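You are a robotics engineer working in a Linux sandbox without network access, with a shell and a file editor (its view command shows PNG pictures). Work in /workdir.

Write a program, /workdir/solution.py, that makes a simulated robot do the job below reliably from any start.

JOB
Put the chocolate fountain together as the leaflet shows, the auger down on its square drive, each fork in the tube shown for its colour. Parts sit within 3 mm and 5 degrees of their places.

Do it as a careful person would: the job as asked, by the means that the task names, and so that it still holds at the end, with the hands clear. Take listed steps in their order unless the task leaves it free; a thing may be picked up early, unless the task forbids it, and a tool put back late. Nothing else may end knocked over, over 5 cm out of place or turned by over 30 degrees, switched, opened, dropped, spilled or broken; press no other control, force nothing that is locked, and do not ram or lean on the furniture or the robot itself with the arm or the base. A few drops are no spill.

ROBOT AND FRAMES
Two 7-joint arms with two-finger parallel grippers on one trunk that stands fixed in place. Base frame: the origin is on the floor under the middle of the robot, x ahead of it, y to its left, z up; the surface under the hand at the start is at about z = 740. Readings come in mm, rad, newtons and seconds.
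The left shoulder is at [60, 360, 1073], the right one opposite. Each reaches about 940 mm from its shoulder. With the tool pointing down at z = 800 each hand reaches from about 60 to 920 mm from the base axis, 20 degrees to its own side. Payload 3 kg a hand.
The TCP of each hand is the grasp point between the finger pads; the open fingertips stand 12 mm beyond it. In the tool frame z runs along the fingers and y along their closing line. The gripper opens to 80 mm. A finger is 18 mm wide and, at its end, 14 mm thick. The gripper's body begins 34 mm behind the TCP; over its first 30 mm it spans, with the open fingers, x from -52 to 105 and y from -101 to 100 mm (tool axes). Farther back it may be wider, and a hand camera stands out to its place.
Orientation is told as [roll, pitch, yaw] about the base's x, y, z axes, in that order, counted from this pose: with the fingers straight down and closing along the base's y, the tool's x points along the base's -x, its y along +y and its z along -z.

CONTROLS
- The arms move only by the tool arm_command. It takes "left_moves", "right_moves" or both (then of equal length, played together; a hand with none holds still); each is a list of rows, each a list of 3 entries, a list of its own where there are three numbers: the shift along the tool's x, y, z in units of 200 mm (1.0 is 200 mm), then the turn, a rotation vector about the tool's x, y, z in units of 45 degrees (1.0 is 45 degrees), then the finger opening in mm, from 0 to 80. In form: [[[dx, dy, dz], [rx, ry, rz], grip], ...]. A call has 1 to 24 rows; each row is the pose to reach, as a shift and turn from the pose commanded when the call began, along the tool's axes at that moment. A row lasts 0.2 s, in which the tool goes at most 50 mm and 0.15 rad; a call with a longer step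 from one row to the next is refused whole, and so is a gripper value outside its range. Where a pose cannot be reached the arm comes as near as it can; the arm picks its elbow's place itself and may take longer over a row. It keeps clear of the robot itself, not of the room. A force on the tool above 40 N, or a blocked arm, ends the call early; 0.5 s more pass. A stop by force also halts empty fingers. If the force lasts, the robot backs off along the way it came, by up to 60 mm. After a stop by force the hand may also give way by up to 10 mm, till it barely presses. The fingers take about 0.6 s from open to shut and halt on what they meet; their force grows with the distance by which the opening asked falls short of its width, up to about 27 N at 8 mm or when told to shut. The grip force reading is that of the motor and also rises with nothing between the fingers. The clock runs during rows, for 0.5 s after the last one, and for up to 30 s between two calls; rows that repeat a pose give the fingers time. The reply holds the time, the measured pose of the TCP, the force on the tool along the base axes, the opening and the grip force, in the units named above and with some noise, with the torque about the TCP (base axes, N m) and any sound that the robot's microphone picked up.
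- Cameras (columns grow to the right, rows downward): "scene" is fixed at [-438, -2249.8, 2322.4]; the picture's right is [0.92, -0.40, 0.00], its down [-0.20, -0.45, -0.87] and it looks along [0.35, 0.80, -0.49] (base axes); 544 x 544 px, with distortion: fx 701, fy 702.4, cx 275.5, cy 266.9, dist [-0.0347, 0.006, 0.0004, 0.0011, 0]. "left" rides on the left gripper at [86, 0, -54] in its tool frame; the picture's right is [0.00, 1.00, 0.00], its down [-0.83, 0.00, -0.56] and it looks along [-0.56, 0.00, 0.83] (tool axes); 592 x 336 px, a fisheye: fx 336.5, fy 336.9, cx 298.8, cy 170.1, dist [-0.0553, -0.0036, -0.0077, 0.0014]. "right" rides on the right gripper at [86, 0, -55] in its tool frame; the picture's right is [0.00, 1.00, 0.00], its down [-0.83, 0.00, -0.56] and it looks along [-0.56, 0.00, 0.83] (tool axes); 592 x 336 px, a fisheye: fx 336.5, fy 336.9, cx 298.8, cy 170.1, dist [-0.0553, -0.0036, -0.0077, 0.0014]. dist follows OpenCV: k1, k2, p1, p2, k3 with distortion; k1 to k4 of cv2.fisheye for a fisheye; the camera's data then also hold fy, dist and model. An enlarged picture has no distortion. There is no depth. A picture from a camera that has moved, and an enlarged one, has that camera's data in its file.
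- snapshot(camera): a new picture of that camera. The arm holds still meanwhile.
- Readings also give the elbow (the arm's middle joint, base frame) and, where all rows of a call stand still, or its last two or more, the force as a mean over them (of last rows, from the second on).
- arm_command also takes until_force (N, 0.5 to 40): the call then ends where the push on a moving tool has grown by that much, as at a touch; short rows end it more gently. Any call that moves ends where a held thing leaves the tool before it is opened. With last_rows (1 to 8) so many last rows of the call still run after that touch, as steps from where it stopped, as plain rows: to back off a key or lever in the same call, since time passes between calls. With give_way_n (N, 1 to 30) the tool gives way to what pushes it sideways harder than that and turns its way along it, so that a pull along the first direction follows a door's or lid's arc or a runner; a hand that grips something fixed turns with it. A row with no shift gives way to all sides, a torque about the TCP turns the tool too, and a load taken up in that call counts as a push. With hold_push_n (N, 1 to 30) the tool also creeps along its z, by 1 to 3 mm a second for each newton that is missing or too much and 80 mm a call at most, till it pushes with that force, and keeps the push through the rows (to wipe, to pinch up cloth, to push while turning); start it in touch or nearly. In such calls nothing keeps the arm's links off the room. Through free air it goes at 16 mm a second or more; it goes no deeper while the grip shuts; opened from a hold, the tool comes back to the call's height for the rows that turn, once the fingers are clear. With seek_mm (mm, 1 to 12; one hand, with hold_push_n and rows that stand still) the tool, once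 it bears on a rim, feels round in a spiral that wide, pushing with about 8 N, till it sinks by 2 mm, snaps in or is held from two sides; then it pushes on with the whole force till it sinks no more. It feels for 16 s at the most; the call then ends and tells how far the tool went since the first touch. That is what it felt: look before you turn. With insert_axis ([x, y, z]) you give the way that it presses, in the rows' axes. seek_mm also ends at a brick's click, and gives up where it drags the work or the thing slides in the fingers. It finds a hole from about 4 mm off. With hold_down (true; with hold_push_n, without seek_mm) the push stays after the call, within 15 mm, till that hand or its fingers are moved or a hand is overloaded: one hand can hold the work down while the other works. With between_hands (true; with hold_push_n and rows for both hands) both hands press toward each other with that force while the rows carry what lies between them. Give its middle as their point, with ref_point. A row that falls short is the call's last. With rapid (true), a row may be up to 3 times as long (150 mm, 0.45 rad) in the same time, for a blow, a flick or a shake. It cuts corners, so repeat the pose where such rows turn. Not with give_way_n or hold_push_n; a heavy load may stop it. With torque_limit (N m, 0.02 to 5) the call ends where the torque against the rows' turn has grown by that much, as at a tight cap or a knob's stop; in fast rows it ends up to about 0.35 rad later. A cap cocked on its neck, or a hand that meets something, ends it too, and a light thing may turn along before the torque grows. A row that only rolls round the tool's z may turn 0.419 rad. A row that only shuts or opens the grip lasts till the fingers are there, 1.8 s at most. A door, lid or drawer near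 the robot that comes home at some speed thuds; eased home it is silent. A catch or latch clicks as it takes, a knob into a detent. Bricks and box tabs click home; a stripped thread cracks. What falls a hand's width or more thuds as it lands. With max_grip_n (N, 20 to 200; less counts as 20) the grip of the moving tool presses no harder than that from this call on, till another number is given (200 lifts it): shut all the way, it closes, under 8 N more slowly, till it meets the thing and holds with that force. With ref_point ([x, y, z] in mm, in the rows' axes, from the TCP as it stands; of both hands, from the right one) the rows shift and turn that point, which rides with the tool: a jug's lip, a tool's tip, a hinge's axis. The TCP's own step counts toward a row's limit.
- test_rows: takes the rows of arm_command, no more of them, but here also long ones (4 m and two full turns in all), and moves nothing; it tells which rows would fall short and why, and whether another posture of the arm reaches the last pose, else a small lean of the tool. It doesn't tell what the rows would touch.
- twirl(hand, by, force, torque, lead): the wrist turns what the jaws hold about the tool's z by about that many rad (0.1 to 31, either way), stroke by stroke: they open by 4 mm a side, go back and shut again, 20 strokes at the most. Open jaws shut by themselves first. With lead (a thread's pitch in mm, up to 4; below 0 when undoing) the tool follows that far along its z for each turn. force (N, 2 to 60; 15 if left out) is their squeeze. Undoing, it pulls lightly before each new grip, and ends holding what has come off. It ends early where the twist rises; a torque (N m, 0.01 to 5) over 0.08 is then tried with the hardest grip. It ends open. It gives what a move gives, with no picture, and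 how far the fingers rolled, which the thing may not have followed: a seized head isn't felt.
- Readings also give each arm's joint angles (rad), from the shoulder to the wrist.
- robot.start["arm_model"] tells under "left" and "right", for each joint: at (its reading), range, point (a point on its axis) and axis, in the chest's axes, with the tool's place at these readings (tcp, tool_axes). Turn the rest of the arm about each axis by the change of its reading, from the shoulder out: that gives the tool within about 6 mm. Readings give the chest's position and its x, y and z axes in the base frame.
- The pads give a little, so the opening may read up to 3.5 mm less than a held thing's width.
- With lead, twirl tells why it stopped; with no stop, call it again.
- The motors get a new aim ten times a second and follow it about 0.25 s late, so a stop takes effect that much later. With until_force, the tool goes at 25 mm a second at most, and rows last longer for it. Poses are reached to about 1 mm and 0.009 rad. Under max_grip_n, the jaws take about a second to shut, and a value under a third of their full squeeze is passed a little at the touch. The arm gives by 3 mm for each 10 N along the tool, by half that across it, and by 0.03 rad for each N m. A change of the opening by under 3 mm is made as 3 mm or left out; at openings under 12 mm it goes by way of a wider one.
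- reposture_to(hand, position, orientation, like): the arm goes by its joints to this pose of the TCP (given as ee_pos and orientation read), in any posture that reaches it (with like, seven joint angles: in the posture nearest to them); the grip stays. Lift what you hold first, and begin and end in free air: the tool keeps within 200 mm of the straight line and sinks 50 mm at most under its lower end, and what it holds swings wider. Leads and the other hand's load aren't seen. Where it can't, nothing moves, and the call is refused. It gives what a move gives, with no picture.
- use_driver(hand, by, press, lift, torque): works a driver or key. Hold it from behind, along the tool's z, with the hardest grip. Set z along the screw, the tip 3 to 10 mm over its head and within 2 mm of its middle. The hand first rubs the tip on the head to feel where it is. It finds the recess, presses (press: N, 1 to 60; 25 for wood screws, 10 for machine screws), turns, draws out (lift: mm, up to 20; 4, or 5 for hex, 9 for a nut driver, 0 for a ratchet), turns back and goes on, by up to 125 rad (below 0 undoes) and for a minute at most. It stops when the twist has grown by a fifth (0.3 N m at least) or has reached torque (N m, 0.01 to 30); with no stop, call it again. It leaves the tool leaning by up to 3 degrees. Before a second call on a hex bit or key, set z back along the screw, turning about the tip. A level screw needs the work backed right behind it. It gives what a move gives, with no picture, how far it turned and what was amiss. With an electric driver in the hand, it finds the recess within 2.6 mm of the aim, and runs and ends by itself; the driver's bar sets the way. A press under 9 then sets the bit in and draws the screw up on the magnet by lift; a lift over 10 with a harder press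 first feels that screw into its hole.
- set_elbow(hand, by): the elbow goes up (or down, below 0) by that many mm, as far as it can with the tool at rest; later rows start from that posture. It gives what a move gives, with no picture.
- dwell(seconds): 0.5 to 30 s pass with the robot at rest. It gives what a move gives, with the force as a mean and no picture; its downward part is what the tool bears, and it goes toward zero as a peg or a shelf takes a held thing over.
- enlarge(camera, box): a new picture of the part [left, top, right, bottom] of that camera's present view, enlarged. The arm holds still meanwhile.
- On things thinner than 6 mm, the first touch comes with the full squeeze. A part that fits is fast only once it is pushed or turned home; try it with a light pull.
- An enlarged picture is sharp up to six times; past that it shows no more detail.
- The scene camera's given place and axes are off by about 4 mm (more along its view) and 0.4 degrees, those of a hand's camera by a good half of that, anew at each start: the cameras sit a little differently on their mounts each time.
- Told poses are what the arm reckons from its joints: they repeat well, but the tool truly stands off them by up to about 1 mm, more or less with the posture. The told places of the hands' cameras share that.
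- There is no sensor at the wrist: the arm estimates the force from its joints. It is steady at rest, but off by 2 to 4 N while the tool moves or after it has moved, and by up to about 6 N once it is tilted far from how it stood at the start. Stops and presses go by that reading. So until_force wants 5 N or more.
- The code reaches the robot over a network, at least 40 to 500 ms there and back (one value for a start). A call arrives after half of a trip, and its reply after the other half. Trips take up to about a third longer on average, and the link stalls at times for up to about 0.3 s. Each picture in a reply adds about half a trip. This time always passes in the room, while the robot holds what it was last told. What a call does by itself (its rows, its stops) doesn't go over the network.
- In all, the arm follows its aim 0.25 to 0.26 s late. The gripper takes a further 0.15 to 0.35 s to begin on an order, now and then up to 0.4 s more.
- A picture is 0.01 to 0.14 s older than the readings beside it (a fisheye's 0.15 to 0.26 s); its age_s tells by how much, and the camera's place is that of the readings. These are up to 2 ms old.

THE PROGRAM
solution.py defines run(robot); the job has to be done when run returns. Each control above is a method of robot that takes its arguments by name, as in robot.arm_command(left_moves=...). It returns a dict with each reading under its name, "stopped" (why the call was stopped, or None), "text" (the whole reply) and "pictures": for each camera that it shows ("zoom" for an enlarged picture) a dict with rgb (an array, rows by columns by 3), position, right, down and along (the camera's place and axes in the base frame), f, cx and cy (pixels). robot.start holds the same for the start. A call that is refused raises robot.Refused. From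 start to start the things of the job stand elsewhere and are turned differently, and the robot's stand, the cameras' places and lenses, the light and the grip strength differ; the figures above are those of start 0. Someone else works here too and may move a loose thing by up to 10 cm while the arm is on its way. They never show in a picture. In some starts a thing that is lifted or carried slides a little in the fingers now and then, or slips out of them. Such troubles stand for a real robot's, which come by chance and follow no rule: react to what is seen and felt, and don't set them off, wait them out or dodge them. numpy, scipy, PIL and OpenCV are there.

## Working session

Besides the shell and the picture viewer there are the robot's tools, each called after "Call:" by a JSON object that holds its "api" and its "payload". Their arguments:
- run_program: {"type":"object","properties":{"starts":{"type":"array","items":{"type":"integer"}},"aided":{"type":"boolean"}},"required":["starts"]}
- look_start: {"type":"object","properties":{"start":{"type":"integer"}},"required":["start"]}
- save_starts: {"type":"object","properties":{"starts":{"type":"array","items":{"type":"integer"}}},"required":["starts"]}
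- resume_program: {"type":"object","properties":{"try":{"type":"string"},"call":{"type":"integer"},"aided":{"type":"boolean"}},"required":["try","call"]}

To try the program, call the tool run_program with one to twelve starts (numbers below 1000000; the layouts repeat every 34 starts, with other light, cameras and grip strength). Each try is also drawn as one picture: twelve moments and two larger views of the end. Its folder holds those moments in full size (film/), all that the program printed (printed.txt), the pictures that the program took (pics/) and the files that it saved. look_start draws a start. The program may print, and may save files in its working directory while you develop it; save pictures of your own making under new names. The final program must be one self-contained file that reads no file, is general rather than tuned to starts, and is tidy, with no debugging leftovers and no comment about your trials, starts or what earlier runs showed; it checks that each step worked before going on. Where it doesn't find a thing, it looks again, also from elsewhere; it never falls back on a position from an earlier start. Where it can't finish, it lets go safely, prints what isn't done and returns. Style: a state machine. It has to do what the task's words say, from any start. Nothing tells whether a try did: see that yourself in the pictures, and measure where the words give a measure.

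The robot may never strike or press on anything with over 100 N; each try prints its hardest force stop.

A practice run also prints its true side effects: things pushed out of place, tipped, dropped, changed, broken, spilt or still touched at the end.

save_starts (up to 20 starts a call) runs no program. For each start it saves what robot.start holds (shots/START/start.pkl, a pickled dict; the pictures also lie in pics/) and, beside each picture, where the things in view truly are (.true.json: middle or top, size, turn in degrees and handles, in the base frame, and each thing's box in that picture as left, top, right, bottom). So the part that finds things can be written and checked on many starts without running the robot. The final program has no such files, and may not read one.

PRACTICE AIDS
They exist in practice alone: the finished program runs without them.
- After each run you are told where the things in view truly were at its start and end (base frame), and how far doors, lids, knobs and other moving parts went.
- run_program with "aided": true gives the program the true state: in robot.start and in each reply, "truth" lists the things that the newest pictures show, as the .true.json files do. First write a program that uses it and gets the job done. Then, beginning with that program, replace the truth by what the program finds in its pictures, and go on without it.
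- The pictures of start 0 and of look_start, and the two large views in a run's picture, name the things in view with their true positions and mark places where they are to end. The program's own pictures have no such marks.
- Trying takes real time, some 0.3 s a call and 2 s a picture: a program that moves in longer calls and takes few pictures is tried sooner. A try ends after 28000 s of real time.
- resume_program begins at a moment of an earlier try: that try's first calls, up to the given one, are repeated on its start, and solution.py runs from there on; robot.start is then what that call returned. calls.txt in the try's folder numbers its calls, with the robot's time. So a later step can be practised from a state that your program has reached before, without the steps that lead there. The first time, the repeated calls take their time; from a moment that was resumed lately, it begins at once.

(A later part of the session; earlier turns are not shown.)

```bash
cd /workdir; sed -n 231,560p src/h_job.py
```

```text
        if scene.missing():
            return self.resurvey
        if not scene.wanted():
            return self.finish
        if scene.built < len(STEPS):
            self.errand = next_part(scene, self.moved)
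        elif all(thing.inspected for thing in scene.loose):
            self.errand = next_fork(scene, self.moved)
        else:
            return self.inspect_forks
        if self.errand.score < HOPELESS:
            scene.lose(self.errand.thing)
            raise Trouble(f"there is no way to take the {self.errand.thing.name}")
        return self.sight_tower if self.errand.purpose == "seat" else self.take

    def inspect_forks(self):
        scene = self.scene
        first = next(thing for thing in scene.loose if not thing.inspected)
        forks = [thing for thing in scene.loose if not thing.inspected and norm(thing.top - first.top) < 125]
        hand, pose = plan_looks(scene, np.mean([fork.middle for fork in forks], 0), 240)[0]
        self.travel(hand, pose, 80)
        for fork in forks:
            scene.lose(fork)
            view = self.rig.look(hand, (fork.top - HANDLE_LENGTH / 2 * fork.up)[None], fork.shape.height - HANDLE_LENGTH / 2)
            scene.add(plain(fit_loose(view, fork, scene)))
        return self.choose

    def sight_tower(self):
        """Looks at what the part goes on, with the hand turned as it will be then. The play of the joints must not add up,
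        so the aim goes back by that much toward where this hand first saw the tower's axis."""
        scene, hand, top = self.scene, self.errand.placer, self.scene.tower_top()
        self.travel(hand, backed(self.errand.drop), 80)
        seen = plain(fit_upright(self.rig.look_at(hand, top, among=scene.things()), top, 10, scene.things())).top[:2]
        if norm(self.tower_axis.get(hand, np.inf) - seen) > 5:
            self.tower_axis[hand] = seen
        drift = seen - self.tower_axis[hand]
        scene.base = scene.base.at(np.r_[seen - unit(drift) * min(norm(drift), PLAY), scene.base.top[2]])
        return self.take

    # -------------------------------------------------------------------------------- handling

    def take(self):
        """Takes the errand's thing. Its place counts as unknown from the look till the fingers have it."""
        rig, scene, errand = self.rig, self.scene, self.errand
        hand, thing = errand.hand, errand.thing
        self.travel(hand, backed(errand.pick), errand.opening)
        scene.lose(thing)
        seen = plain(fit_loose(rig.look_at(hand, thing, *[scene.pot] * (thing.kind == "auger" and not thing.lying)), thing, scene))
        if norm(seen.top - thing.top) > 18:
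            scene.add(seen)
            return self.choose
        standing = seen.kind in SLIM and seen.tilt < 7
        gripped = seen.at(seen.top, frame_about(UP, seen.axes[:, 0])) if standing else seen
        yaw = errand.pick[3] + seen.lying * wrap(bearing(seen.up) - bearing(thing.up))
        scene.shunned.append((hand, errand.pick))
        rig.grasp(hand, gripped, grips(gripped, [errand.style], np.array([yaw]))[0, 0], errand.style.width)
        scene.shunned.pop()
        if standing:
            rig.go(hand, shifted(rig.pose(hand), (seen.foot - seen.top) * [1, 1, 0]), 5.0)
        rig.lift(hand, lift_off(scene.space(), rig.held(hand)))
        return self.carry_on()

    def carry_on(self):
        """The state that takes the errand on from a lifted load."""
        if self.rig.holder() != self.errand.placer:
            return self.hand_over
        return {"seat": self.seat, "plant": self.plant, "aside": self.put_aside}[self.errand.purpose]

    def fit_load(self, hand, eye):
        """The load of a hand as the camera of the hand eye shows it. It may have slid and swung between the pads."""
        held, (tcp, axes), among = self.rig.held(hand), self.rig.frame(hand), self.scene.things()
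        view, across, options = self.rig.look_at(eye, held, among=among), 1.5 if eye == hand else 3.0, []
        side, ahead = axes[:, 1], np.cross(axes[:, 1], held.up)
        for slide, swing in ((4, 2), (12, 9), (20, 25)):
            shifts = [slide * held.up, across * side, (2.5 if eye == hand and held.tilt < 20 else min(slide, 10)) * ahead]
            found = fit(view, held, shifts, [swing * side, across * ahead, *[8 * held.up] * (held.kind == "auger")], tcp, among)
            options.append(found._replace(score=found.score - 0.002 * swing))
        if held.kind == "fork" and eye != hand:
            views = [self.rig.look_at(hand, held), view]
            return best(fit_across(views, option.thing, among) for option in options)
        return best(options)

    def check_load(self, hand):
        self.rig.hold(hand, plain(self.fit_load(hand, hand)))

    def bring(self, hand, target, clear):
        """Carries the load to a height over its target. Tells the yaw in which to let it down."""
        yaw = self.errand.drop[3]
        poses = poses_for(self.rig.load[hand], target, placing_yaws(target, yaw))
        pose = poses[np.argmax(rate(self.scene.space(), hand, poses, release_opening(target), clear * UP) - 0.1 * np.abs(poses[:, 3] - yaw))]
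        self.travel(hand, drawn_in(hand, shifted(pose, clear * UP)))
        return pose[3]

    def line_up(self, hand, target, clear):
        """Brings the load over its target, finds how it sits in the fingers and allows for that."""
        self.bring(hand, target, clear + 25)
        self.check_load(hand)
        return self.bring(hand, target, clear)

    def let_down(self, hand, target, yaw, height, force=8.0):
        """Lowers the load from a height over its target till it touches. Tells how high it stays."""
        pose = poses_for(self.rig.load[hand], target, np.array(yaw))
        if pose[2] + height > self.rig.pose(hand)[2] + 1:
            self.rig.lift(hand, (pose[2] + height - self.rig.pose(hand)[2]) * UP)
        self.rig.settle(hand, shifted(pose, height * UP))
        self.rig.feel(hand, -(height + SEATED + 4) * UP, force)
        return self.rig.pose(hand)[2] - pose[2]

    def touch_down(self, hand, target, yaw, height, rest, force=8.0):
        """Like let_down. If the load stays neither at its target nor at rest over it, a look tells how far it has slid."""
        high = self.let_down(hand, target, yaw, height, force)
        if min(abs(high), abs(high - rest)) > 3 and high < rest + 10:
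            held, seen = self.rig.held(hand), self.fit_load(hand, hand)
            self.rig.hold(hand, held.at(held.top + is_plain(seen) * dot(seen.thing.top - held.top, held.up) * held.up))
        return self.rig.held(hand).foot[2] - target.foot[2]

    def peck(self, hand, target, yaw, clear, rest=0.0):
        """Feels about till the load sinks to its target, or to rest over it. Tells how high it stays."""
        height = clear
        for count, offset in enumerate(PECKS):
            high = self.touch_down(hand, target.at(target.top + offset), yaw, height, rest)
            if -SEATED < high < rest + SEATED:
                return high
            if high < 0 and count > 0:
                break
            height = min(high + 5, clear)
            if count % 6 == 0:
                self.rig.lift(hand, (clear - high) * UP)
                self.check_load(hand)
                height = clear
        raise Trouble(f"the {target.name} does not go into its place")

    def seat(self):
        hand, target = self.errand.placer, self.scene.seat(self.scene.built)
        clear, self.errand = entry(self.scene, target, self.scene.built), self.errand._replace(target=target)
        high = self.peck(hand, target, self.line_up(hand, target, clear), clear, DRIVE_HEIGHT * (target.kind == "auger"))
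        return self.turn_auger if high > SEATED else self.check_seated

    def turn_auger(self):
        """Turns the auger step by step till its socket drops over the square drive."""
        hand, target = self.errand.placer, self.errand.target
        held, yaw = self.rig.held(hand), self.rig.pose(hand)[3]
        target = target.at(np.r_[held.foot[:2], target.top[2]])
        square = wrap(bearing(target.axes[:, 0]) - bearing(held.axes[:, 0]), 90)
        for step in sorted(np.arange(-45, 45, 5.0), key=abs):
            if self.touch_down(hand, target, yaw + wrap(square + step, 90), DRIVE_HEIGHT + 3, DRIVE_HEIGHT, 6.0) < SEATED:
                return self.check_seated
        raise Trouble("the auger does not drop on its drive")

    def hand_over(self):
        rig, giver, taker = self.rig, self.errand.hand, self.errand.placer
        style = top_style(self.errand.thing, self.errand.drop[4])
        give, take = plan_meeting(self.scene, giver, rig.load[giver], style)
        self.travel(giver, give)
        self.reach(taker, backed(take), style.width + 22)
        seen = plain(self.fit_load(giver, taker))
        rig.hold(giver, seen)
        rig.grasp(taker, seen, grips(seen, [style], take[3:4])[0, 0], style.width)
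        rig.let_go(giver)
        return self.carry_on()

    def plant(self):
        hand, colour = self.errand.placer, self.errand.thing.colour
        target, tube = self.scene.planted_fork(colour), self.scene.tube(colour)
        clear = entry(self.scene, target, self.scene.built)
        yaw = self.line_up(hand, target, clear + 8)
        target = target.at(plain(fit_upright(self.rig.look_at(hand, tube), tube, 12)).top + HANDLE_LENGTH * UP)
        self.errand = self.errand._replace(target=target)
        self.peck(hand, target, yaw, clear)
        return self.check_seated

    def check_seated(self):
        hand, target, among = self.errand.placer, self.errand.target, self.scene.things()
        shown = target.at(target.top, frame_about(UP, self.rig.let_go(hand).axes[:, 0]))
        found = fit(self.rig.look_at(hand, shown, among=among), shown, AXES * [4, 4, 14], among=among)
        if not is_plain(found, -0.1) or not at_home(found.thing, target):
            raise Trouble(f"the {target.name} is not seen in its place")
        self.scene.tick_off(target)
        return self.choose

    def put_aside(self):
        hand, target = self.errand.placer, self.errand.target
        self.bring(hand, target, 40.0)
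        found = self.fit_load(hand, hand)
        if is_plain(found, 0.05):
            self.rig.hold(hand, found.thing)
        self.let_down(hand, target, self.bring(hand, target, 20.0), 20.0, 6.0)
        self.moved[target.name] += 1
        left = self.rig.let_go(hand)
        if abs(target.tilt - target.resting_tilt()) < 1:
            self.scene.add(target.at(np.r_[left.top[:2], target.top[2]], frame_about(target.up, left.axes[:, 0])))
        else:
            self.scene.lose(left)
        return self.choose

    def travel(self, hand, goal, opening=None):
        """Takes a hand to a pose, with the other hand parked."""
        self.park(OTHER[hand])
        self.reach(hand, goal, opening)

    def park(self, hand):
        if effort(self.rig.pose(hand) - PARKED[hand]) > 20:
            self.reach(hand, PARKED[hand], tolerance=100.0)

    def reach(self, hand, goal, opening=None, tolerance=15.0):
        """Takes a hand to a pose through free space. It turns in stages, and smaller ones when it is tilted, to keep the elbow up."""
        rig, other, laden = self.rig, OTHER[hand], bool(self.rig.load[hand])
        space = self.scene.space(other=whole_arm(other, rig.pose(other), rig.balls(other)))
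        for care in ((22, 2, 0), (10, 2, 0), (10, 2, 50), (10, 30, 50), (2, 30, 50)):
            route = space.route(hand, rig.pose(hand), goal, rig.balls(hand), laden, *care)
            if route is not None:
                break
        else:
            self.scene.shunned.append((hand, goal))
            raise NoWay(f"the {hand} hand finds no free way")
        for leg, end in enumerate(route):
            if opening is not None and not laden and leg == len(route) - 1:
                rig.grip[hand] = min(float(opening), 80.0)
            start = rig.pose(hand)
            turn = 55 if max(abs(start[4]), abs(end[4])) < 32 else 25
            for pose in np.linspace(start, end, 2 + int(max(effort(end - start) / 330, norm((end - start)[3:]) / turn)))[1:]:
                rig.go(hand, pose)
                self.tend_elbow(hand)
        if effort(goal - rig.pose(hand)) > tolerance:
            self.scene.shunned.append((hand, goal))
            raise Trouble(f"the {hand} hand does not reach its place")

    def tend_elbow(self, hand):
        if self.scene.space().gap(carried(self.rig.pose(hand), self.rig.balls(hand))) > 15:
            self.rig.raise_elbow(hand)

    # --------------------------------------------------------------------------- after trouble

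    def recover(self):
        """Gets the hands clear of whatever they were at."""
        rig, space = self.rig, self.scene.space()
        if rig.last:
            self.scene.lose(rig.last)
        for hand in sorted(HANDS, key=lambda hand: bool(rig.load[hand])):
            self.tend_elbow(hand)
            if rig.load[hand]:
                rig.lift(hand, lift_off(space, rig.held(hand)))
            elif effort(rig.pose(hand) - PARKED[hand]) > 20:
                rig.fingers(hand, max(rig.opening(hand), rig.grip[hand], 20))
                here, back = space.gap(whole_arm(hand, np.array([rig.pose(hand), backed(rig.pose(hand))]), rig.balls(hand)))
                if back > min(here, 5) - 1:
                    rig.draw_back(hand)
        rig.last = None
        return self.resurvey if self.calibrated else self.survey

    def resurvey(self):
        """Finds whether what stands on the table has been moved, and leads to what is lost."""
        scene, plan = self.scene, Plan(self.look_over(), *SURVEY_AREA, 1.5)
        scene.base = find_base(plan, scene.base)
        for thing in [thing for thing in (scene.pot, *scene.loose) if thing.stands_on_table()]:
            for found in find_parts(plan, [thing.kind], [other for other in scene.things() if other is not thing and other.kind != "auger"]):
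                if 6 < norm(found.top - thing.top) < 130:
                    scene.shift(thing, found)
        if self.rig.holder():
            return self.relieve
        if not scene.missing():
            return self.choose
        self.leads = find_leads(Plan(self.first_views, *SURVEY_AREA, 1.5), plan, scene, scene.missing()[0])
        return self.search

    def search(self):
        """Looks closely at the next lead to a lost thing."""
        scene = self.scene
        if not self.leads:
            self.misses += 1
            raise Trouble(f"the {scene.missing()[0].name} is not in sight")
        lead, views = self.leads.pop(0), []
        try:
            for hand, pose in plan_looks(scene, lead.middle, (280, 330, 240)[self.misses % 3]):
                self.travel(hand, pose, 80)
                views.append(self.rig.look(hand, lead.middle[None], 60 + lead.size))
        except NoWay:
            return self.search
        found = locate(views, lead, scene)
        if is_plain(found, -0.03) and norm(found.thing.middle - lead.middle) > lead.size + 20:
            self.leads.insert(0, found.thing)
            return self.search
        if not is_plain(found, 0.03):
            return self.search
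        if at_home(found.thing, scene.home(lead)):
            scene.tick_off(lead)
        else:
            scene.add(rested(found.thing))
        self.misses = 0
        return self.choose

    def relieve(self):
        """With a load in hand: tries once more with one that cannot stand by itself, and else puts it down."""
        hand = self.rig.holder()
        if self.retried or self.rig.load[hand].kind not in SLIM:
            with contextlib.suppress(NoWay):
                self.errand = plan_relief(self.scene, hand, self.rig.load[hand])
        self.retried = True
        return self.carry_on()

    # ---------------------------------------------------------------------------------- endings

    def finish(self):
        for hand in HANDS:
            self.park(hand)
        print("the fountain is assembled")

    def give_up(self):
        """Puts down what is held, on bare table or else where it is, draws the hands back and tells what is left to do."""
        rig, hand = self.rig, self.rig.holder()
        with contextlib.suppress(*self.faults):
            if hand:
                self.errand = plan_relief(self.scene, hand, rig.load[hand])
                self.put_aside()
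        with contextlib.suppress(*self.faults):
            if rig.holder():
                rig.feel(hand, (TABLE - rig.pose(hand)[2]) * UP, 6.0)
                rig.let_go(hand)
        for hand in HANDS:
            with contextlib.suppress(*self.faults):
                self.park(hand)
        print("not done:", ", ".join(thing.name for thing in self.scene.wanted()) if self.scene.base else "the whole job")


def run(robot):
    Job(robot).run()
```

```bash
cd /workdir; cat dev/wrap.py; echo ------; cat dev/x8.py; echo -----; grep -n -i "errand\|trouble" runs/033_start308/log.txt | cut -c1-200 | tail -30
```

```text
# ======================= DEV WRAPPER =======================
import pickle, time as _time, sys as _sys, traceback
np.set_printoptions(suppress=True, precision=1, linewidth=200)
_N={'fountain base':'base','fountain basin':'basin','riser tube':'riser','large tier':'large','medium tier':'medium','small tier':'small','fountain crown':'crown','auger':'auger','narrow pot':'pot','dipping fork':'fork'}
class _D: calls=0; truth=[]; recs=[]; job=None; state=''; pend=[]; t0=_time.process_time(); w0=_time.time()
class _Proxy:
    def __init__(s,r): s._r=r; s.start=r.start; s.Refused=r.Refused
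    def __getattr__(s,n):
        f=getattr(s._r,n)
        def g(**k):
            if _time.time()-_D.w0>globals().get('_WALL',3000) or _D.calls>2500: raise KeyError('dev limit')
            _flush(); r=f(**k); _D.calls+=1
            if n in('snapshot','enlarge'):
                _D.truth=r.get('truth',[])
                for p in r['pictures'].values(): p['n']=_D.calls; p['truth']=_D.truth
            elif r.get('stopped') and ('until_force' not in k or 'left the' in r['stopped'] or max(norm(np.array(r[h+'_contact_force'])) for h in HANDS)>16 or 'above' in r['stopped'] or 'back' in r['stopped']): print('   STOP',_D.calls,r['stopped'][:110],[r[h+'_ee_pos'] for h in HANDS if h+'_moves' in k])
            snd=[l for l in r.get('text','').split('\n') if 'sound' in l.lower() or 'thud' in l.lower() or 'heard' in l.lower()]
            if snd: print('   SOUND',_D.calls,snd)
            return r
        return g
def _true_top(th,T):
    k={'spigot':None,'tube':None,'knob':'auger','handle':'fork'}.get(th.kind,th.kind); out=[]
    for t in T:
        kk=_N.get(t['name']); c=np.array(t['centre'],float)
        if kk=='base':
            ax=c-33.05*heading(t['yaw'])+1.05*heading(t['yaw']+90); ax[2]=840
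            if k=='base': out.append((ax,t))
            if th.kind=='tube': out+=[(ax+turned(t['yaw'])@np.r_[p,-6],t) for p in TUBE_PLACES]
        elif kk==k or (th.kind=='spigot' and kk in('basin','riser')):
            H=KINDS[kk].height if kk else 0
            if kk: out.append((c+(10*UP if kk=='basin' else H/2*th.up),t))
    return min(out,key=lambda o:norm(o[0]-th.top),default=(None,None))
_fit=fit
def fit(view,thing,*a,**k):
    f=_fit(view,thing,*a,**k); _D.pend.append((view,thing,f,_D.state)); return f
def _flush():
    P,_D.pend=_D.pend,[]
    for kind in dict.fromkeys('tier' if p[1].kind in TIERS else p[1].kind for p in P):
        Q=[p for p in P if ('tier' if p[1].kind in TIERS else p[1].kind)==kind]
        view,th,f,st=max(Q,key=lambda p:p[2].score); tt,t=_true_top(f.thing,view.picture.get('truth',[]))
        s=f"   fit#{view.picture['n']} {f.thing.name} {f.score:.2f} d{f.thing.top-th.top} up{np.degrees(f.thing.up[:2]) if not f.thing.lying else round(bearing(f.thing.up),1)}"
        if len(Q)>1: s+=' 2nd %.2f'%sorted(p[2].score for p in Q)[-2]
        if tt is not None: s+=f" ERR{f.thing.top-tt} tilt{t['tilt']}"+(f" dyaw{wrap(bearing(f.thing.axes[:,0])-t['yaw']):.1f}" if kind in('base','auger') else '')
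        print(s)
        _D.recs.append(dict(n=view.picture['n'],state=st,pic={k:v for k,v in view.picture.items() if k!='rgb'},tcp=view.tcp,tool=view.tool,place=view.place,cam=view.axes,opening=getattr(view,'opening',80),
            guess=(th.kind,th.top,th.axes),found=(f.thing.kind,f.thing.top,f.thing.axes),score=f.score))
_view=Rig._view
def _v(self,hand,picture):
    v=_view(self,hand,picture); v.opening=self.opening(hand); picture['hand']=hand; picture['mount']=self.mount[hand]; return v
Rig._view=_v
def _swivel(rig,h):
    tcp,R=rig.frame(h); W=arm_state(h,rig.pose(h))[0]; w=W[0,:3]*8/9+W[1,:3]/9; line=unit(w-shoulder(h)); ab=unit(UP-line*line[2]); e=np.array(rig.reply[h+'_elbow'])-shoulder(h)
    return np.degrees(np.arctan2(dot(e,np.cross(line,ab)),dot(e,ab)))
_locate=locate; _V=[]
def locate(views,lead,scene):
    t0=_time.process_time(); f=_locate(views,lead,scene); _D.pend=[]; T=[t for v in views for t in v.picture.get('truth',[]) if _N.get(t['name'])==lead.kind]
    t=min(T,key=lambda t:norm(f.thing.middle-t['centre']),default=None)
    print(f"    locate#{views[0].picture['n']} {lead.name} lead{lead.middle} -> {f.score:.2f} {f.thing.middle} tilt {f.thing.tilt:.0f}"+(f" ERR{f.thing.middle-t['centre']} tilt{t['tilt']}" if t else '')+f" cpu {_time.process_time()-t0:.0f}")
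    P=lambda t:(t.kind,t.top,t.axes,t.colour)
    _V.append(dict(views=[dict(n=v.picture['n'],pic={k:x for k,x in v.picture.items() if k!='rgb'},tcp=v.tcp,tool=v.tool,opening=v.opening) for v in views],lead=P(lead),known=[P(t) for t in scene.things()],found=P(f.thing),score=f.score)); pickle.dump(_V,open('locs.pkl','wb'))
    return f
def _wrap_state(name):
    f=getattr(Job,name)
    def g(self):
        _flush(); _D.state=name; e=self.errand
        if name!='choose': print(f"[{_D.calls} t{self.rig.reply['time']:.0f}] {name}"+(f" {e.purpose} {e.thing.name} {e.hand} {e.score:.0f} pick{e.pick} drop{e.drop}" if name=='take' else ''))
        try: return f(self)
        finally:
            _flush()
            if name=='resurvey' and self.leads and self.scene.missing(): print('    leads',[l.middle.round().astype(int).tolist() for l in self.leads])
            if name=='survey': print('   ',self.scene.base and (self.scene.base.top[:2],round(bearing(self.scene.base.axes[:,0]))),' '.join(f'{t.colour or t.kind}{t.top[:2].round().astype(int)}' for t in self.scene.loose))
            if name=='calibrate': print('   mounts',{h:np.round(m,2).tolist() for h,m in self.rig.mount.items()},self.scene.base.top,bearing(self.scene.base.axes[:,0]),'left',self.scene.room.left,'edge',self.scene.room.edge,'far',self.scene.room.far)
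    g.__name__=name; setattr(Job,name,g)
import inspect as _i
for _n,_f in list(vars(Job).items()):
    if callable(_f) and _f.__code__.co_argcount==1 and _n not in('run','progress','carry_on','look_over') and not _n.startswith('_'): _wrap_state(_n)
_ld=Job.let_down
def _let(self,hand,target,yaw,height,force=8.0):
    h=_ld(self,hand,target,yaw,height,force); print(f"   down#{_D.calls} high {h:.1f} foot-off {(self.rig.held(hand).foot-self.errand.target.foot)[:2]} yaw {yaw:.0f} F{self.rig.reply[hand+'_contact_force']}"); return h
Job.let_down=_let
_go=Rig.go
def _g(self,hand,goal,pace=40.0):
    _go(self,hand,goal,pace); e=effort(goal-self.pose(hand)); sw=_swivel(self,hand)
    if e>6 or abs(sw)>20: print(f"   go#{_D.calls} {hand} {goal} off {e:.1f} swivel {sw:.0f} slack {arm_state(hand,goal)[1]:.0f} q{np.round(self.reply[hand+'_joint angles'],2).tolist()}")
Rig.go=_g
def run(robot):
    out=_sys.stdout; _sys.stdout=open('log.txt','w',buffering=1)
    try:
        _D.job=Job(_Proxy(robot)); _D.job.MOST_TROUBLES=globals().get('_MOST',Job.MOST_TROUBLES); _D.job.run()
    except Exception: traceback.print_exc(file=_sys.stdout)
    finally:
        _flush(); pickle.dump(_D.recs,open('recs.pkl','wb')); j=_D.job
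        _sys.stdout.close(); _sys.stdout=out
        print('END progress',j.progress(),'troubles',dict(j.troubles),'calls',_D.calls,'cpu',round(_time.process_time()-_D.t0),'t',j.rig.reply['time'])
------
_P=dict(basin=.1,riser=.25,large=.1,medium=.25,small=.25,auger=.75,crown=.6,fork=.15); _WALL=3600

_rng=np.random.default_rng(int(_time.time()*1000)%100000); _cmd=Rig._command
_due={k:int(_rng.random()<p) for k,p in globals().get('_P',dict(basin=.4,riser=.9,large=.4,medium=.4,small=.4,auger=.6,crown=.6,fork=1)).items()}; _due['fork']*=2; _fuse={}
def _c(self,hand,rows,**k):
    L=self.load[hand]
    if L and not k and _due[L.kind] and len(rows)>1 and not self.load[OTHER[hand]]:
        if L.kind not in _fuse: _fuse[L.kind]=_rng.uniform(2,globals().get('_ROWS',40))*(2 if L.kind=='fork' else 1)+(_rng.integers(0,3)*45 if L.kind=='riser' else 0)
        _fuse[L.kind]-=len(rows)
        if _fuse[L.kind]<0:
            n=max(int(len(rows)+_fuse.pop(L.kind)),0); _due[L.kind]-=1; rows=[[a,b,(g if i<n else min(self.opening(hand)+16,80))] for i,(a,b,g) in enumerate(rows[:n+4])]
            self.reply=self.robot.arm_command(**{hand+'_moves':rows}); h=self.held(hand); print('   EMULATED SLIP',L.name,h.middle,'tilt',round(h.tilt))
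            self.reply=self.robot.dwell(seconds=0.5); rows=[[[0,0,0],[0,0,0],0]]; _cmd(self,hand,rows); raise Trouble('emulated, still held')
    return _cmd(self,hand,rows,**k)
Rig._command=_c
-----
```

```bash
cd /workdir; cat src/c_view.py
```

```text
# ------------------------------------------------------------------------------------ pictures

class View:
    """A picture of a hand's camera. mount: the camera's shift and turn from where it is told to be."""

    def __init__(self, picture, tcp, axes, opening, mount):
        self.picture, self.tcp, self.tool = picture, tcp, axes
        self.rgb = np.asarray(picture["rgb"])
        self.focal = np.array([picture["f"], picture.get("fy", picture["f"])])
        self.centre = np.array([picture["cx"], picture["cy"]])
        self.remount(mount)
        self.log = np.log(cv2.GaussianBlur(self.rgb.astype(np.float32), (0, 0), 0.7) + 8)
        self.open, self.blurred = self._beside_fingers(opening), {}

    def remount(self, mount):
        told = np.array([self.picture[k] for k in ("right", "down", "along")], float).T
        self.place = np.asarray(self.picture["position"], float) + told @ mount[:3]
        self.axes = told @ Rotation.from_rotvec(np.radians(mount[3:])).as_matrix()

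    def project(self, points):
        p = (points - self.place) @ self.axes
        if self.picture.get("model") != "fisheye":
            return p[..., :2] / np.maximum(p[..., 2:], 1.0) * self.focal + self.centre
        off = norm(p[..., :2])[..., None] + 1e-9
        angle = np.minimum(np.arctan2(off, p[..., 2:]), 1.3)
        k, a = self.picture["dist"], angle * angle
        return angle * (1 + a * (k[0] + a * (k[1] + a * (k[2] + a * k[3])))) * p[..., :2] / off * self.focal + self.centre

    def scale(self, point):
        """Pixels per mm at a point."""
        return self.focal[0] / norm(point - self.place)

    def sees(self, pixels):
        return sampled(self.open, pixels) > 0.99

    def edges(self, blur):
        """Edges as doubled directions; their length nears 1 as the contrast grows."""
        blur = max(round(blur * 2) / 2, 0.8)
        if blur not in self.blurred:
            t = doubled_edges(cv2.GaussianBlur(features(self.log), (0, 0), blur))
            contrast = np.sqrt(norm(t)) * 2.5 * np.hypot(blur, 1.2)
            self.blurred[blur] = (unit(t) * (self.open * contrast / (contrast + 0.15))[..., None]).astype(np.float32)
        return self.blurred[blur]

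    def covered_by(self, things):
        """The pixels that these things take up."""
        mask = np.zeros_like(self.open)
        for thing in things:
            for radius, low, high, *aside in thing.shape.body:
                rims = np.concatenate([circle(radius + 4, z, 20)[0] for z in (low - 2, high + 2)]) + np.r_[aside or (0, 0), 0]
                self._fill(mask, thing.foot + rims @ thing.axes.T, 1.0)
        return mask

    def _fill(self, mask, points, value):
        cv2.fillConvexPoly(mask, cv2.convexHull(np.clip(self.project(points), -2e4, 2e4).astype(np.int32)), value)

    def _beside_fingers(self, opening):
        mask = np.zeros(self.rgb.shape[:2], np.float32)
        mask[2:-2, 2:-2] = 1
        sections = ((13, -1, 15), (-11, -1, 16), (-24, 7, 27), (-40, 7, 27))
        for side in (-1, 1):
            for pair in zip(sections, sections[1:]):
                corners = np.array([[x, side * (opening / 2 + y), z] for z, *ys in pair for y in ys for x in (-11, 11)])
                self._fill(mask, self.tcp + corners @ self.tool.T, 0.0)
        return mask


def features(log):
    """Brightness, warmth (red over blue) and greenness of a picture in log colours."""
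    mix = np.array([[0.35, 1.5, -0.75], [0.45, 0.0, 1.5], [0.2, -1.5, -0.75]], np.float32)
    return log @ mix


def hue(log):
    return features(log)[..., 1:] * np.float32([1, 2])


def tint(log, colour):
    """From -1 to 1: how much nearer a pixel is to this handle colour than to any other colour."""
    hues = hue(log)
    gaps = {name: norm(hues - np.float32(value)) for name, value in {**COLOURS, **NEUTRALS}.items()}
    own = gaps.pop(colour)
    other = np.min(list(gaps.values()), 0)
    return (other - own) / (other + own)


def doubled_edges(image):
    """For each pixel its squared gradient, as a vector at twice its angle."""
    gx, gy = (cv2.Sobel(image, -1, *order) / 8 for order in ((1, 0), (0, 1)))
    return np.stack([dot(gx, gx) - dot(gy, gy), 2 * dot(gx, gy)], -1)


Fit = namedtuple("Fit", "thing score")


def fit(view, thing, shifts, turns=(), pivot=None, among=()):
    """Lays a thing on the edges of a view. It may go by each of the shifts and turns (base axes), either way."""
    moves = np.array([np.r_[shift, 0, 0, 0] for shift in shifts] + [np.r_[0, 0, 0, np.radians(turn)] for turn in turns])
    pivot = thing.top if pivot is None else pivot
    points, along = thing.wire(view.place, among)
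    scale, chance = view.scale(points.mean(0)), np.random.default_rng(0)

    def placed(amounts, at=points):
        change = np.atleast_2d(amounts) @ moves
        turn = Rotation.from_rotvec(change[:, 3:]).as_matrix()
        return view.project(pivot + change[:, None, :3] + (at - pivot) @ turn.transpose(0, 2, 1))

    def linear(amounts):
        pixels = placed(amounts)[0]
        normal = unit(placed(amounts, points + 0.1 * along)[0] - pixels)[:, ::-1] * [1, -1]
        rates = dot(placed(amounts + 0.01 * np.eye(len(moves))) - pixels, normal).T * 100 / scale
        return pixels, normal, np.stack([normal[:, 0] ** 2 - normal[:, 1] ** 2, 2 * normal[:, 0] * normal[:, 1]], -1), rates

    kept = np.zeros((1, len(moves)))
    for blur, count, spread in ((0.7, 1500 * len(moves), None), (0.45, 2000, 0.8), (0.25, 1000, 0.35)):
        _, _, doubled, rates = linear(kept[0])
        if spread is None:
            trials = chance.uniform(-1, 1, (count, len(moves)))
        else:
            shape = np.linalg.inv(rates.T @ rates / len(rates) / spread ** 2 + 9 * np.eye(len(moves)))
            trials = kept[np.arange(count) % len(kept)] + chance.multivariate_normal(0 * kept[0], shape, count)
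        trials, some = np.clip(np.r_[kept, trials], -1, 1), slice(None, None, 1 + len(points) // 150)
        scores = dot(sampled(view.edges(blur * scale), placed(trials, points[some])), doubled[some]).mean(1)
        kept = trials[np.argsort(0.01 * dot(trials, trials) - scores)[:count // 100]]

    amounts, edges = kept[0], view.edges(0.15 * scale)
    for window in (0.6, 0.5, 0.4, 0.4):
        pixels, normal, doubled, rates = linear(amounts)
        offsets = np.linspace(-window, window, 25)
        strength = dot(sampled(edges, pixels[:, None] + scale * offsets[:, None] * normal[:, None]), doubled[:, None])
        off = offsets[strength.argmax(1)]
        weight = np.maximum(strength.max(1), 0) ** 2 * (np.abs(off) < window) / (1 + (off / 0.25) ** 2)
        weight *= 600 / (weight.sum() + 1)
        amounts = amounts + np.linalg.solve(rates.T * weight @ rates + 4 * np.eye(len(moves)), rates.T @ (weight * off) - 4 * amounts)
    seen = view.sees(pixels)
    change = amounts @ moves
    moved = thing.at(thing.top - pivot).out_of(pivot + change[:3], Rotation.from_rotvec(change[3:]).as_matrix())
    return Fit(moved, float(strength[:, 6:-6].max(1).sum() / max(seen.sum(), 0.4 * len(seen))))


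def best(options):
    """The fit or errand with the highest score."""
    return max(options, key=lambda option: option.score)


class Search:
    """Seeks a thing in any pose, in several views at once, by the edges that known things don't account for.

    A guess is the thing's middle, the way its top points, and its spin about that.
    """

    STEP, POINTS = 7.5, 56

    def __init__(self, views, thing, known):
        self.views, self.thing, self.known, self.chance = views, thing, known, np.random.default_rng(0)
        self.gates = [self._gate(view) for view in views]
        distance = np.clip(min(norm(view.place - thing.middle) for view in views), 220, 400)
        self.spins = np.arange(0.0, 360.0, 20.0) if thing.kind in SLIM else np.zeros(1)
        outlines = [[self._outline(spin, slant, distance) for spin in self.spins] for slant in np.arange(0, 181, self.STEP)]
        self.points, self.doubled = np.moveaxis(np.array(outlines, np.complex64), 2, 0)

    def _outline(self, spin, slant, distance):
        """Points spread over its edges as they show from this side, and their doubled normals."""
        along, across, toward = Rotation.from_euler("yz", [slant, spin], degrees=True).as_matrix().T
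        eye = distance * toward
        points, ways = self.thing.at(self.thing.shape.height / 2 * UP, AXES).wire(eye)
        flat, ahead = (p @ (1j * across - along) * distance / (distance - p @ toward) for p in (points, points + 0.1 * ways))
        chosen, apart = [], np.full(len(flat), np.inf)
        for _ in range(self.POINTS):
            chosen.append(apart.argmax())
            apart = np.minimum(apart, np.abs(flat - flat[chosen[-1]]))
        return flat[chosen], -np.exp(2j * np.angle(ahead - flat))[chosen]

    def _gate(self, view):
        """How much each pixel's edge counts: little on known things, and for a fork most beside its colour."""
        gate, reach = np.ones_like(view.open), 1 + 2 * int(1 + 2 * view.scale(self.thing.middle))
        if self.thing.colour:
            return 0.4 + 0.6 * cv2.dilate(np.float32(tint(view.log, self.thing.colour) > 0.1), np.ones((reach, reach)))
        for other in self.known:
            points, ways = other.wire(view.place, self.known)
            half = 0.07 * norm(points - other.middle)[:, None] * ways
            strokes = np.clip(view.project(np.stack([points - half, points + half], 1)), -1e4, 1e4)
            cv2.polylines(gate, strokes.round().astype(np.int32), False, 0.3, reach)
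        return gate

    def scores(self, guesses, blur):
        total, weight = np.zeros(len(guesses)), np.full(len(guesses), 0.15)
        for view, gate in zip(self.views, self.gates):
            inside = np.flatnonzero(view.sees(view.project(guesses[:, :3])))
            if not len(inside):
                continue
            image = np.dstack([view.edges(blur * np.median(view.scale(guesses[inside, :3]))) * gate[..., None], view.open])
            for some in np.array_split(inside, 1 + len(inside) // 20000):
                middle, up = guesses[some, :3], guesses[some, 3:6]
                toward = unit(view.place - middle)
                along, eye = unit(up - toward * dot(up, toward)[:, None]), (toward[:, None] @ leaning(up))[:, 0]
                side = (np.rint(np.degrees(np.arccos(np.clip(eye[:, 2], -1, 1))) / self.STEP).astype(int),
                        np.rint((bearing(eye) - guesses[some, 6]) / 360 * len(self.spins)).astype(int) % len(self.spins))
                centre, a, b = ((view.project(middle + shift) @ [1, 1j])[:, None] for shift in (0, along, np.cross(along, toward)))
                pixels = np.complex64(centre) + np.complex64(a - centre) * self.points[side].real + np.complex64(b - centre) * self.points[side].imag
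                x, y, seen = np.moveaxis(sampled(image, pixels.view(np.float32).reshape(len(some), -1, 2)), -1, 0)
                match = ((x - 1j * y) * self.doubled[side]).mean(1) * np.exp(2j * np.angle(a - centre))[:, 0]
                sharp = np.minimum(view.scale(middle), 1.0)
                total[some] += sharp * match.real
                weight[some] += sharp * seen.mean(1)
        return total / weight

    def _tolls(self, guesses):
        """For sinking into the table or a known thing, and less so for floating over them."""
        middle, up = guesses[:, :3], guesses[:, 3:6]
        core = np.concatenate([circle(0.75 * radius, (low + high - self.thing.shape.height) / 2, 6)[0] for radius, low, high in self.thing.shape.body])
        points = middle[:, None] + core @ leaning(up).transpose(0, 2, 1)
        over = middle[:, 2] - self.thing.drop(up) - TABLE
        apart = np.min([other.distance(points).min(1) for other in self.known], 0)
        return 0.02 * np.maximum(-2 - np.minimum(over, apart), 0) + 0.002 * np.clip(np.minimum(over, apart - 15), 0, 40)

    def resting(self, places):
        """Guesses at these places: in the poses in which it rests on the table, or in any pose on top of things."""
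        count, stable = len(places), self.thing.resting_tilts() + [LYING_TILTS.get(self.thing.kind, 0.0)] * 2
        askew = self.chance.random(count) < 0.5
        up = tilted(self.chance.choice(stable, count) + askew * self.chance.normal(0, 25, count), self.chance.uniform(0, 360, count))
        under = np.max([np.where(norm(places - other.middle[:2]) < other.shape.body[0][0] + 15, other.top[2] - TABLE, 15)
                        for other in self.known], 0)
        return np.c_[places, TABLE + self.thing.drop(up) + askew * under * self.chance.random(count), up, self.chance.uniform(0, 360, count)]

    def propped(self, count):
        """Guesses for a rod that sticks out over the rim of the seated basin, or leans on it."""
        (radius, height), yaw = KINDS["basin"].marks[0], self.chance.uniform(0, 360, count)
        up = tilted(self.chance.uniform(25, 155, count), yaw + self.chance.normal(0, 35, count))
        over = STEPS[0][1] - KINDS["basin"].height + height + self.chance.uniform(6, 20, (count, 1))
        along = self.chance.uniform(-0.25, 0.25, (count, 1)) * self.thing.shape.height
        return np.c_[self.known[0].foot + radius * heading(yaw) + over * UP + along * up, up, self.chance.uniform(0, 360, count)]

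    def around(self, guesses, spread, count):
        steps = self.chance.normal(0, spread, (count, 7)) * [1, 1, 1, *[1 / self.thing.size] * 3, 15]
        guesses = guesses[np.arange(count) % len(guesses)] + steps
        guesses[:, 3:6] = unit(guesses[:, 3:6])
        if self.thing.kind == "auger":
            screwed = self.chance.normal(0, 8, count) * (self.chance.random(count) < 0.3)
            guesses += screwed[:, None] * np.c_[guesses[:, 3:6], np.zeros((count, 3)), np.full(count, 360 / FLIGHT_PITCH)]
        return guesses

    def leads(self, guesses, blurs):
        """Fits at different places, the best first, from guesses that are sifted and refined at these blurs."""
        for blur in blurs:
            scores = self.scores(guesses, blur)
            order = np.argsort(-scores)[:30000]
            guesses, scores, groups = guesses[order], scores[order] - self._tolls(guesses[order]), []
            while len(groups) < 24 and scores.max() > -1:
                near = np.flatnonzero(norm((guesses - guesses[scores.argmax()])[:, :6] * [1, 1, 1, 25, 25, 25]) < 25)
                groups.append((scores.max(), guesses[near[np.argsort(-scores[near])[:25]]]))
                scores[near] = -np.inf
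            kept = np.concatenate([group for _, group in groups])
            guesses = np.r_[kept, self.around(kept, blur, 20000), self.around(kept, 0.4 * blur, 20000)]
        return [Fit(self.thing.laid(group[0, :3], group[0, 3:6], group[0, 6]), score) for score, group in groups]

    def nearby(self, spread):
        """Fits near the place where it is thought to be, the best first."""
        middle, up = self.thing.middle, self.thing.up
        guesses = np.r_[self.around(np.array([np.r_[middle, up, 0], np.r_[middle, -up, 0]]), 8.0, 40000),
                        self.resting(self.chance.normal(middle[:2], spread, (160000, 2))),
                        self.propped(200000 * (self.thing.kind in SLIM and norm((middle - self.known[0].top)[:2]) < 150))]
        return self.leads(guesses, (2.5, 2.0, 1.5, 1.2, 1.0, 0.8, 0.6))


class Plan:
    """Several views laid on level planes: rows run along x and columns along y."""

    def __init__(self, views, low, high, step):
        self.views, self.low, self.step = views, np.asarray(low, float), step
        self.grid = np.stack(np.meshgrid(*(np.arange(a, b, step) for a, b in zip(low, high)), indexing="ij"), -1)
        self.fields = {}
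        self.wood = np.median(np.concatenate([features(log)[weight > 0.3] for log, weight in self.layers(0.0)]), 0)

    def layers(self, height):
        points = np.concatenate([self.grid, np.full(self.grid.shape[:2] + (1,), TABLE + height)], -1)
        for view in self.views:
            pixels = view.project(points).astype(np.float32)
            steep = (view.place[2] - TABLE - height) / norm(points - view.place)
            yield sampled(view.log, pixels), (view.sees(pixels) * np.maximum(steep - 0.4, 0)).astype(np.float32)

    def field(self, height):
        """Edges at this height, as doubled directions of length up to 1, and how well each place is seen."""
        if height not in self.fields:
            edges = seen = 0
            for log, weight in self.layers(height):
                t = doubled_edges(features(log)) * np.float32([-1, 1])
                edges = edges + t * (weight / (norm(t) + 0.05 ** 2))[..., None]
                seen = seen + weight
            self.fields[height] = edges, seen
        return self.fields[height]

    def ring(self, radius, height):
        """For each place, how much of a ring about it shows as an edge."""
        edges, seen = self.field(height)
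        reach = int(radius / self.step) + 3
        x, y = np.mgrid[-reach:reach + 1, -reach:reach + 1] * self.step
        band = np.exp(-0.5 * ((np.hypot(x, y) - radius) / (0.7 * self.step)) ** 2).astype(np.float32)
        band /= band.sum()
        angle = 2 * np.arctan2(y, x)

        def summed(image, kernel):
            return cv2.filter2D(image, -1, kernel.astype(np.float32), borderType=cv2.BORDER_CONSTANT)
        return (summed(edges[..., 0], band * np.cos(angle)) + summed(edges[..., 1], band * np.sin(angle))) / (summed(seen, band) + 0.12)

    def score(self, kind, lift=0.0):
        """For each place, how well an upright thing of this kind shows there, with its foot lift over the table."""
        return np.mean([self.ring(radius, height + lift) for radius, height in KINDS[kind].marks], 0)

    def share(self, height, test):
        """For each place, the share of the views in which test(log colours) holds."""
        hits = seen = 0
        for log, weight in self.layers(height):
            hits, seen = hits + weight * test(log), seen + weight
        return hits / (seen + 0.02)

    def at(self, image, points):
        return sampled(np.asarray(image, np.float32), ((points[..., :2] - self.low) / self.step)[..., ::-1])

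    def peak(self, image):
        index = np.unravel_index(np.argmax(image), image.shape)
        return self.grid[index], float(image[index])
```

```bash
cd /workdir; cat src/d_survey.py
```

```text
# -------------------------------------------------------------------------------------- survey

SURVEY_AREA = ((290, -500), (1060, 700))


def find_base(plan, before=None):
    """The base, by its housing or, near where it was before, by the basin on it. Its plate and tubes tell its heading and bear it out."""
    scores = plan.score("base")
    if before:
        scores = np.maximum(scores, plan.score("basin", STEPS[0][1] - KINDS["basin"].height)) * (norm(plan.grid - before.top[:2]) < 170)
    axis, score = plan.peak(scores)
    if score < 0.3 and not before:
        raise Trouble("the base is not in sight")
    dark = plan.share(12.0, lambda log: features(log)[..., 0] < plan.wood[0] - 0.6)
    rims = cv2.dilate(plan.ring(7.0, TUBE_TOP), np.ones((5, 5)))
    plate = [(x, y) for x in (100, 112, 124, 136) for y in range(-74, 75, 12)]
    beyond = [(x, y) for x in (100, 112, 124, 136) for y in (-90, 90)] + [(152, y) for y in range(-74, 75, 21)]

    def shown(base):
        return sum(weight * plan.at(image, base.top[:2] + np.array(points) @ base.axes[:2, :2].T).mean()
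                   for weight, image, points in ((1, dark, plate), (-0.5, dark, beyond), (1, rims, TUBE_PLACES)))
    base = max((Thing("base", np.r_[axis, TABLE + KINDS["base"].height], turned(yaw)) for yaw in range(360)), key=shown)
    return before if before and shown(before) > shown(base) - 0.15 else base


def plan_distance(points, things):
    """How far places lie from the outlines of things, as seen from above."""
    least = np.full(points.shape[:-1], np.inf)
    for thing in things:
        for radius, low, high, *aside in thing.shape.body:
            a, b = (thing.foot[:2] + thing.axes[:2] @ np.r_[aside or (0, 0), z] for z in (low, high))
            share = np.clip(dot(points - a, b - a) / max(dot(b - a, b - a), 1.0), 0, 1)
            least = np.minimum(least, norm(points - a - share[..., None] * (b - a)) - radius)
    return least


def find_parts(plan, kinds, known):
    """Upright parts of these kinds, the plainest first, each beside what is known by then."""
    found, gaps = [], plan_distance(plan.grid, known)
    for kind in sorted(kinds, key=("basin", "large", "pot", "crown", "riser", "small", "medium").index):
        score = plan.score(kind)
        if kind == "pot":
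            blue = plan.share(25.0, lambda log: features(log)[..., 1] < plan.wood[1] - 0.75)
            score = score * np.minimum(1, 3 * cv2.GaussianBlur(blue.astype(np.float32), (0, 0), 12 / plan.step))
        radius = max(body[0] for body in KINDS[kind].body)
        place, peak = plan.peak(score * (gaps > radius - 10))
        if peak > 0.28:
            found.append(Thing(kind, np.r_[place, TABLE + KINDS[kind].height]))
            gaps = np.minimum(gaps, plan_distance(plan.grid, found[-1:]))
    return found


def lying_fork(colour, middle, yaw, bed):
    """A fork with the middle of its handle at this place and height, and its tines along yaw."""
    return Thing("fork", np.r_[middle[:2], TABLE + bed] - HANDLE_LENGTH / 2 * heading(yaw), frame_about(-heading(yaw), UP), colour)


def find_forks(plan, colours, known):
    """Lying forks, by the coloured strips of their handles. They are taken to point away from the robot."""
    found, free = [], plan_distance(plan.grid, known) > 0
    for colour in colours:
        share = plan.share(19.0, lambda log: tint(log, colour) > 0.1) * free
        strips = []
        for outline in cv2.findContours((share > 0.4).astype(np.uint8), cv2.RETR_EXTERNAL, cv2.CHAIN_APPROX_NONE)[0]:
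            a, b, c, _ = plan.low + plan.step * cv2.boxPoints(cv2.minAreaRect(outline))[:, ::-1]
            short, long = sorted((b - a, c - b), key=norm)
            strips.append((np.hypot((norm(long) - HANDLE_LENGTH) / 25, (norm(short) - 14) / 12), (a + c) / 2, wrap(bearing(long), 180)))
        misfit, middle, yaw = min(strips, key=lambda strip: strip[0], default=(np.inf, None, None))
        if misfit < 1.3:
            found.append(lying_fork(colour, middle, yaw, FORK_BEDS[0]))
    return found


def novelty(before, plan, known, height=18.0):
    """For each place, how plainly something that is neither wood nor known has turned up there since the plan before."""
    points, hits, seen = np.insert(plan.grid, 2, TABLE + height, -1), 0, 0
    for view, (old, old_weight), (new, new_weight) in zip(plan.views, before.layers(height), plan.layers(height)):
        weight = np.minimum(old_weight, new_weight) * (1 - sampled(view.covered_by(known), view.project(points)))
        if (weight > 0.2).any():
            change, strange = (image - np.median(image[weight > 0.2], 0) for image in (features(new - old), features(new)))
            size = np.minimum(norm(change * [0.5, 1, 1.5]) / 0.25, np.hypot(np.minimum(strange[..., 1], 0), 1.5 * strange[..., 2]) / 0.35)
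            hits, seen = hits + weight * np.clip(1.5 * size - 0.5, 0, 1), seen + weight
    return hits / (seen + 0.08)


def blobs(plan, image):
    """The middles of the bright patches of a plan, the largest first."""
    image = cv2.GaussianBlur(image.astype(np.float32), (0, 0), 5 / plan.step)
    count, labels = cv2.connectedComponents((image > 0.3).astype(np.uint8))
    patches = sorted((labels == label for label in range(1, count)), key=lambda patch: -image[patch].sum())
    return [plan.grid[patch].mean(0) for patch in patches]


def leaflet_marks(feet):
    """Where the plan's four marks stand, over these points of the leaflet's lower edge."""
    lean = np.radians(LEAFLET_LEAN)
    return feet[..., None, :] + MARKS_UP[:, None] * np.array([np.sin(lean), 0, np.cos(lean)])


def read_marks(view, low, high):
    """The colours of the plan's marks from the top down, the point of the lower edge under them, and a score."""
    x, y = np.meshgrid(*(np.arange(a, b, 0.8) for a, b in zip(low, high)))
    feet = np.stack([x.ravel(), y.ravel(), np.full(x.size, TABLE)], -1)
    pixels = view.project(leaflet_marks(feet)).transpose(1, 0, 2)
    near, around = (cv2.GaussianBlur(hue(view.log), (0, 0), size * view.scale(feet.mean(0))) for size in (1.0, 7.0))
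    spots, tints = sampled((near - around) * view.open[..., None], pixels), {}
    for colour, value in COLOURS.items():
        way = unit(np.subtract(value, NEUTRALS["steel"]))
        tints[colour] = spots @ way - np.abs(spots @ [-way[1], way[0]])
    scores = {order: np.min([tints[colour][row] for row, colour in enumerate(order)], 0) for order in itertools.permutations(COLOURS)}
    order = max(scores, key=lambda option: scores[option].max())
    return order, feet[scores[order].argmax()], float(scores[order].max())


def solve_mount(sightings, base):
    """From pairs of a view and the base as it shows there: the camera's shift and turn on its mount, and the base."""
    marks = np.array([(0, 0, 0), *((*place, TUBE_TOP - base.shape.height) for place in TUBE_PLACES)])
    pixels = [view.project(seen.top + marks @ seen.axes.T) for view, seen in sightings]

    def gaps(values):
        points = base.top + values[6:9] + marks @ (turned(values[9]) @ base.axes).T
        rows = [values / [2.5, 2.5, 4, 0.25, 0.25, 0.25, 50, 50, 0.6, 20]]
        for (view, _), seen in zip(sightings, pixels):
            view.remount(values[:6])
            rows.append((view.project(points) - seen).ravel() / view.scale(base.top) / 0.4)
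        return np.concatenate(rows)
    values = least_squares(gaps, np.zeros(10), loss="soft_l1").x
    return values[:6], base.at(base.top + np.r_[values[6:8], 0], turned(values[9]) @ base.axes)


class Room:
    """The table with its walls, the leaflet's stand, and the things on it that are no part of the job."""

    STRANGE_HEIGHT, SHELF_HEIGHT, SHELF_DEPTH = 112.0, 480.0, 260.0

    def __init__(self, views, things, marks_foot):
        self.plan = Plan(views, np.subtract(SURVEY_AREA[0], 100), np.add(SURVEY_AREA[1], 100), 4.0)
        self.leaflet = marks_foot[:2] + [0, MARKS_ASIDE]
        self.far = self.leaflet[0] + LEAFLET_DEPTH
        (x, y), wood = np.moveaxis(self.plan.grid, -1, 0), Plan(views, *SURVEY_AREA, 4.0).wood

        def not_wood(log):
            bright, warm, green = np.moveaxis(features(log) - wood, -1, 0)
            return ((np.abs(warm) > 0.33) | (np.abs(green) > 0.09) | (bright < -1.0)) & (log.max(-1) < np.log(245))
        other, raised = self.plan.share(0.0, not_wood), self.plan.share(35.0, not_wood)
        covered = (plan_distance(self.plan.grid, things) < 0).astype(np.uint8)
        ours = cv2.fillConvexPoly(np.zeros_like(covered), cv2.convexHull(cv2.findNonZero(covered)), 1) > 0

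        warmth = self.plan.share(0.0, lambda log: features(log)[..., 1] - wood[1])
        warmth = np.median(warmth[(x[:, 0] > x[ours].min()) & (x[:, 0] < x[ours].max() - 60)], 0)
        walled = np.convolve(warmth, np.repeat([-1, 1], 4), "same") * (np.abs(y[0] - y[ours].max() - 90) < 100)
        self.left = y[0, walled.argmax()] + 4

        beside = (spread(ours, 4.0) > 25) & (y < self.left - 60) & (x < self.leaflet[0] - 30) & (x > x[ours].min())
        strange = cv2.morphologyEx((beside & (other > 0.5) & (raised > 0.4)).astype(np.uint8), cv2.MORPH_OPEN, np.ones((3, 3)))
        self.strange = spread(strange > 0, 4.0)
        table = ours | (self.plan.share(0.0, lambda log: ~not_wood(log)) > 0.45)
        self.inland = spread(cv2.morphologyEx(table.astype(np.uint8), cv2.MORPH_CLOSE, np.ones((5, 5))) == 0, 4.0)
        self.edge = x[(self.inland[:, ours.any(0)] > 0).mean(1).cumsum().searchsorted(2.0), 0]

    def exposure(self, points):
        """How much nearer than is safe places lie to the table's open edge."""
        return np.maximum(self.edge + 120 - points[..., 0], 0)

    def distance(self, points):
        x, y, z = np.moveaxis(points, -1, 0)
        z, lean = z - TABLE, np.radians(LEAFLET_LEAN)
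        shelf = np.hypot(np.maximum(self.far - self.SHELF_DEPTH - x, 0), np.maximum(self.SHELF_HEIGHT - z, 0))
        leaflet = np.max([(self.leaflet[0] - x) * np.cos(lean) + z * np.sin(lean), np.abs(y - self.leaflet[1]) - LEAFLET_WIDTH / 2,
                          z - LEAFLET_LENGTH * np.cos(lean)], 0)
        strange = np.hypot(self.plan.at(self.strange, points), np.maximum(z - self.STRANGE_HEIGHT, 0))
        return np.min([z + 8, self.far - x, self.left - y, shelf, leaflet - 4, strange], 0)


def spread(mask, step):
    """For each place of a plan, how far it lies from the mask."""
    return np.minimum(cv2.distanceTransform((~mask).astype(np.uint8), cv2.DIST_L2, 5) * step, 1000.0)
```

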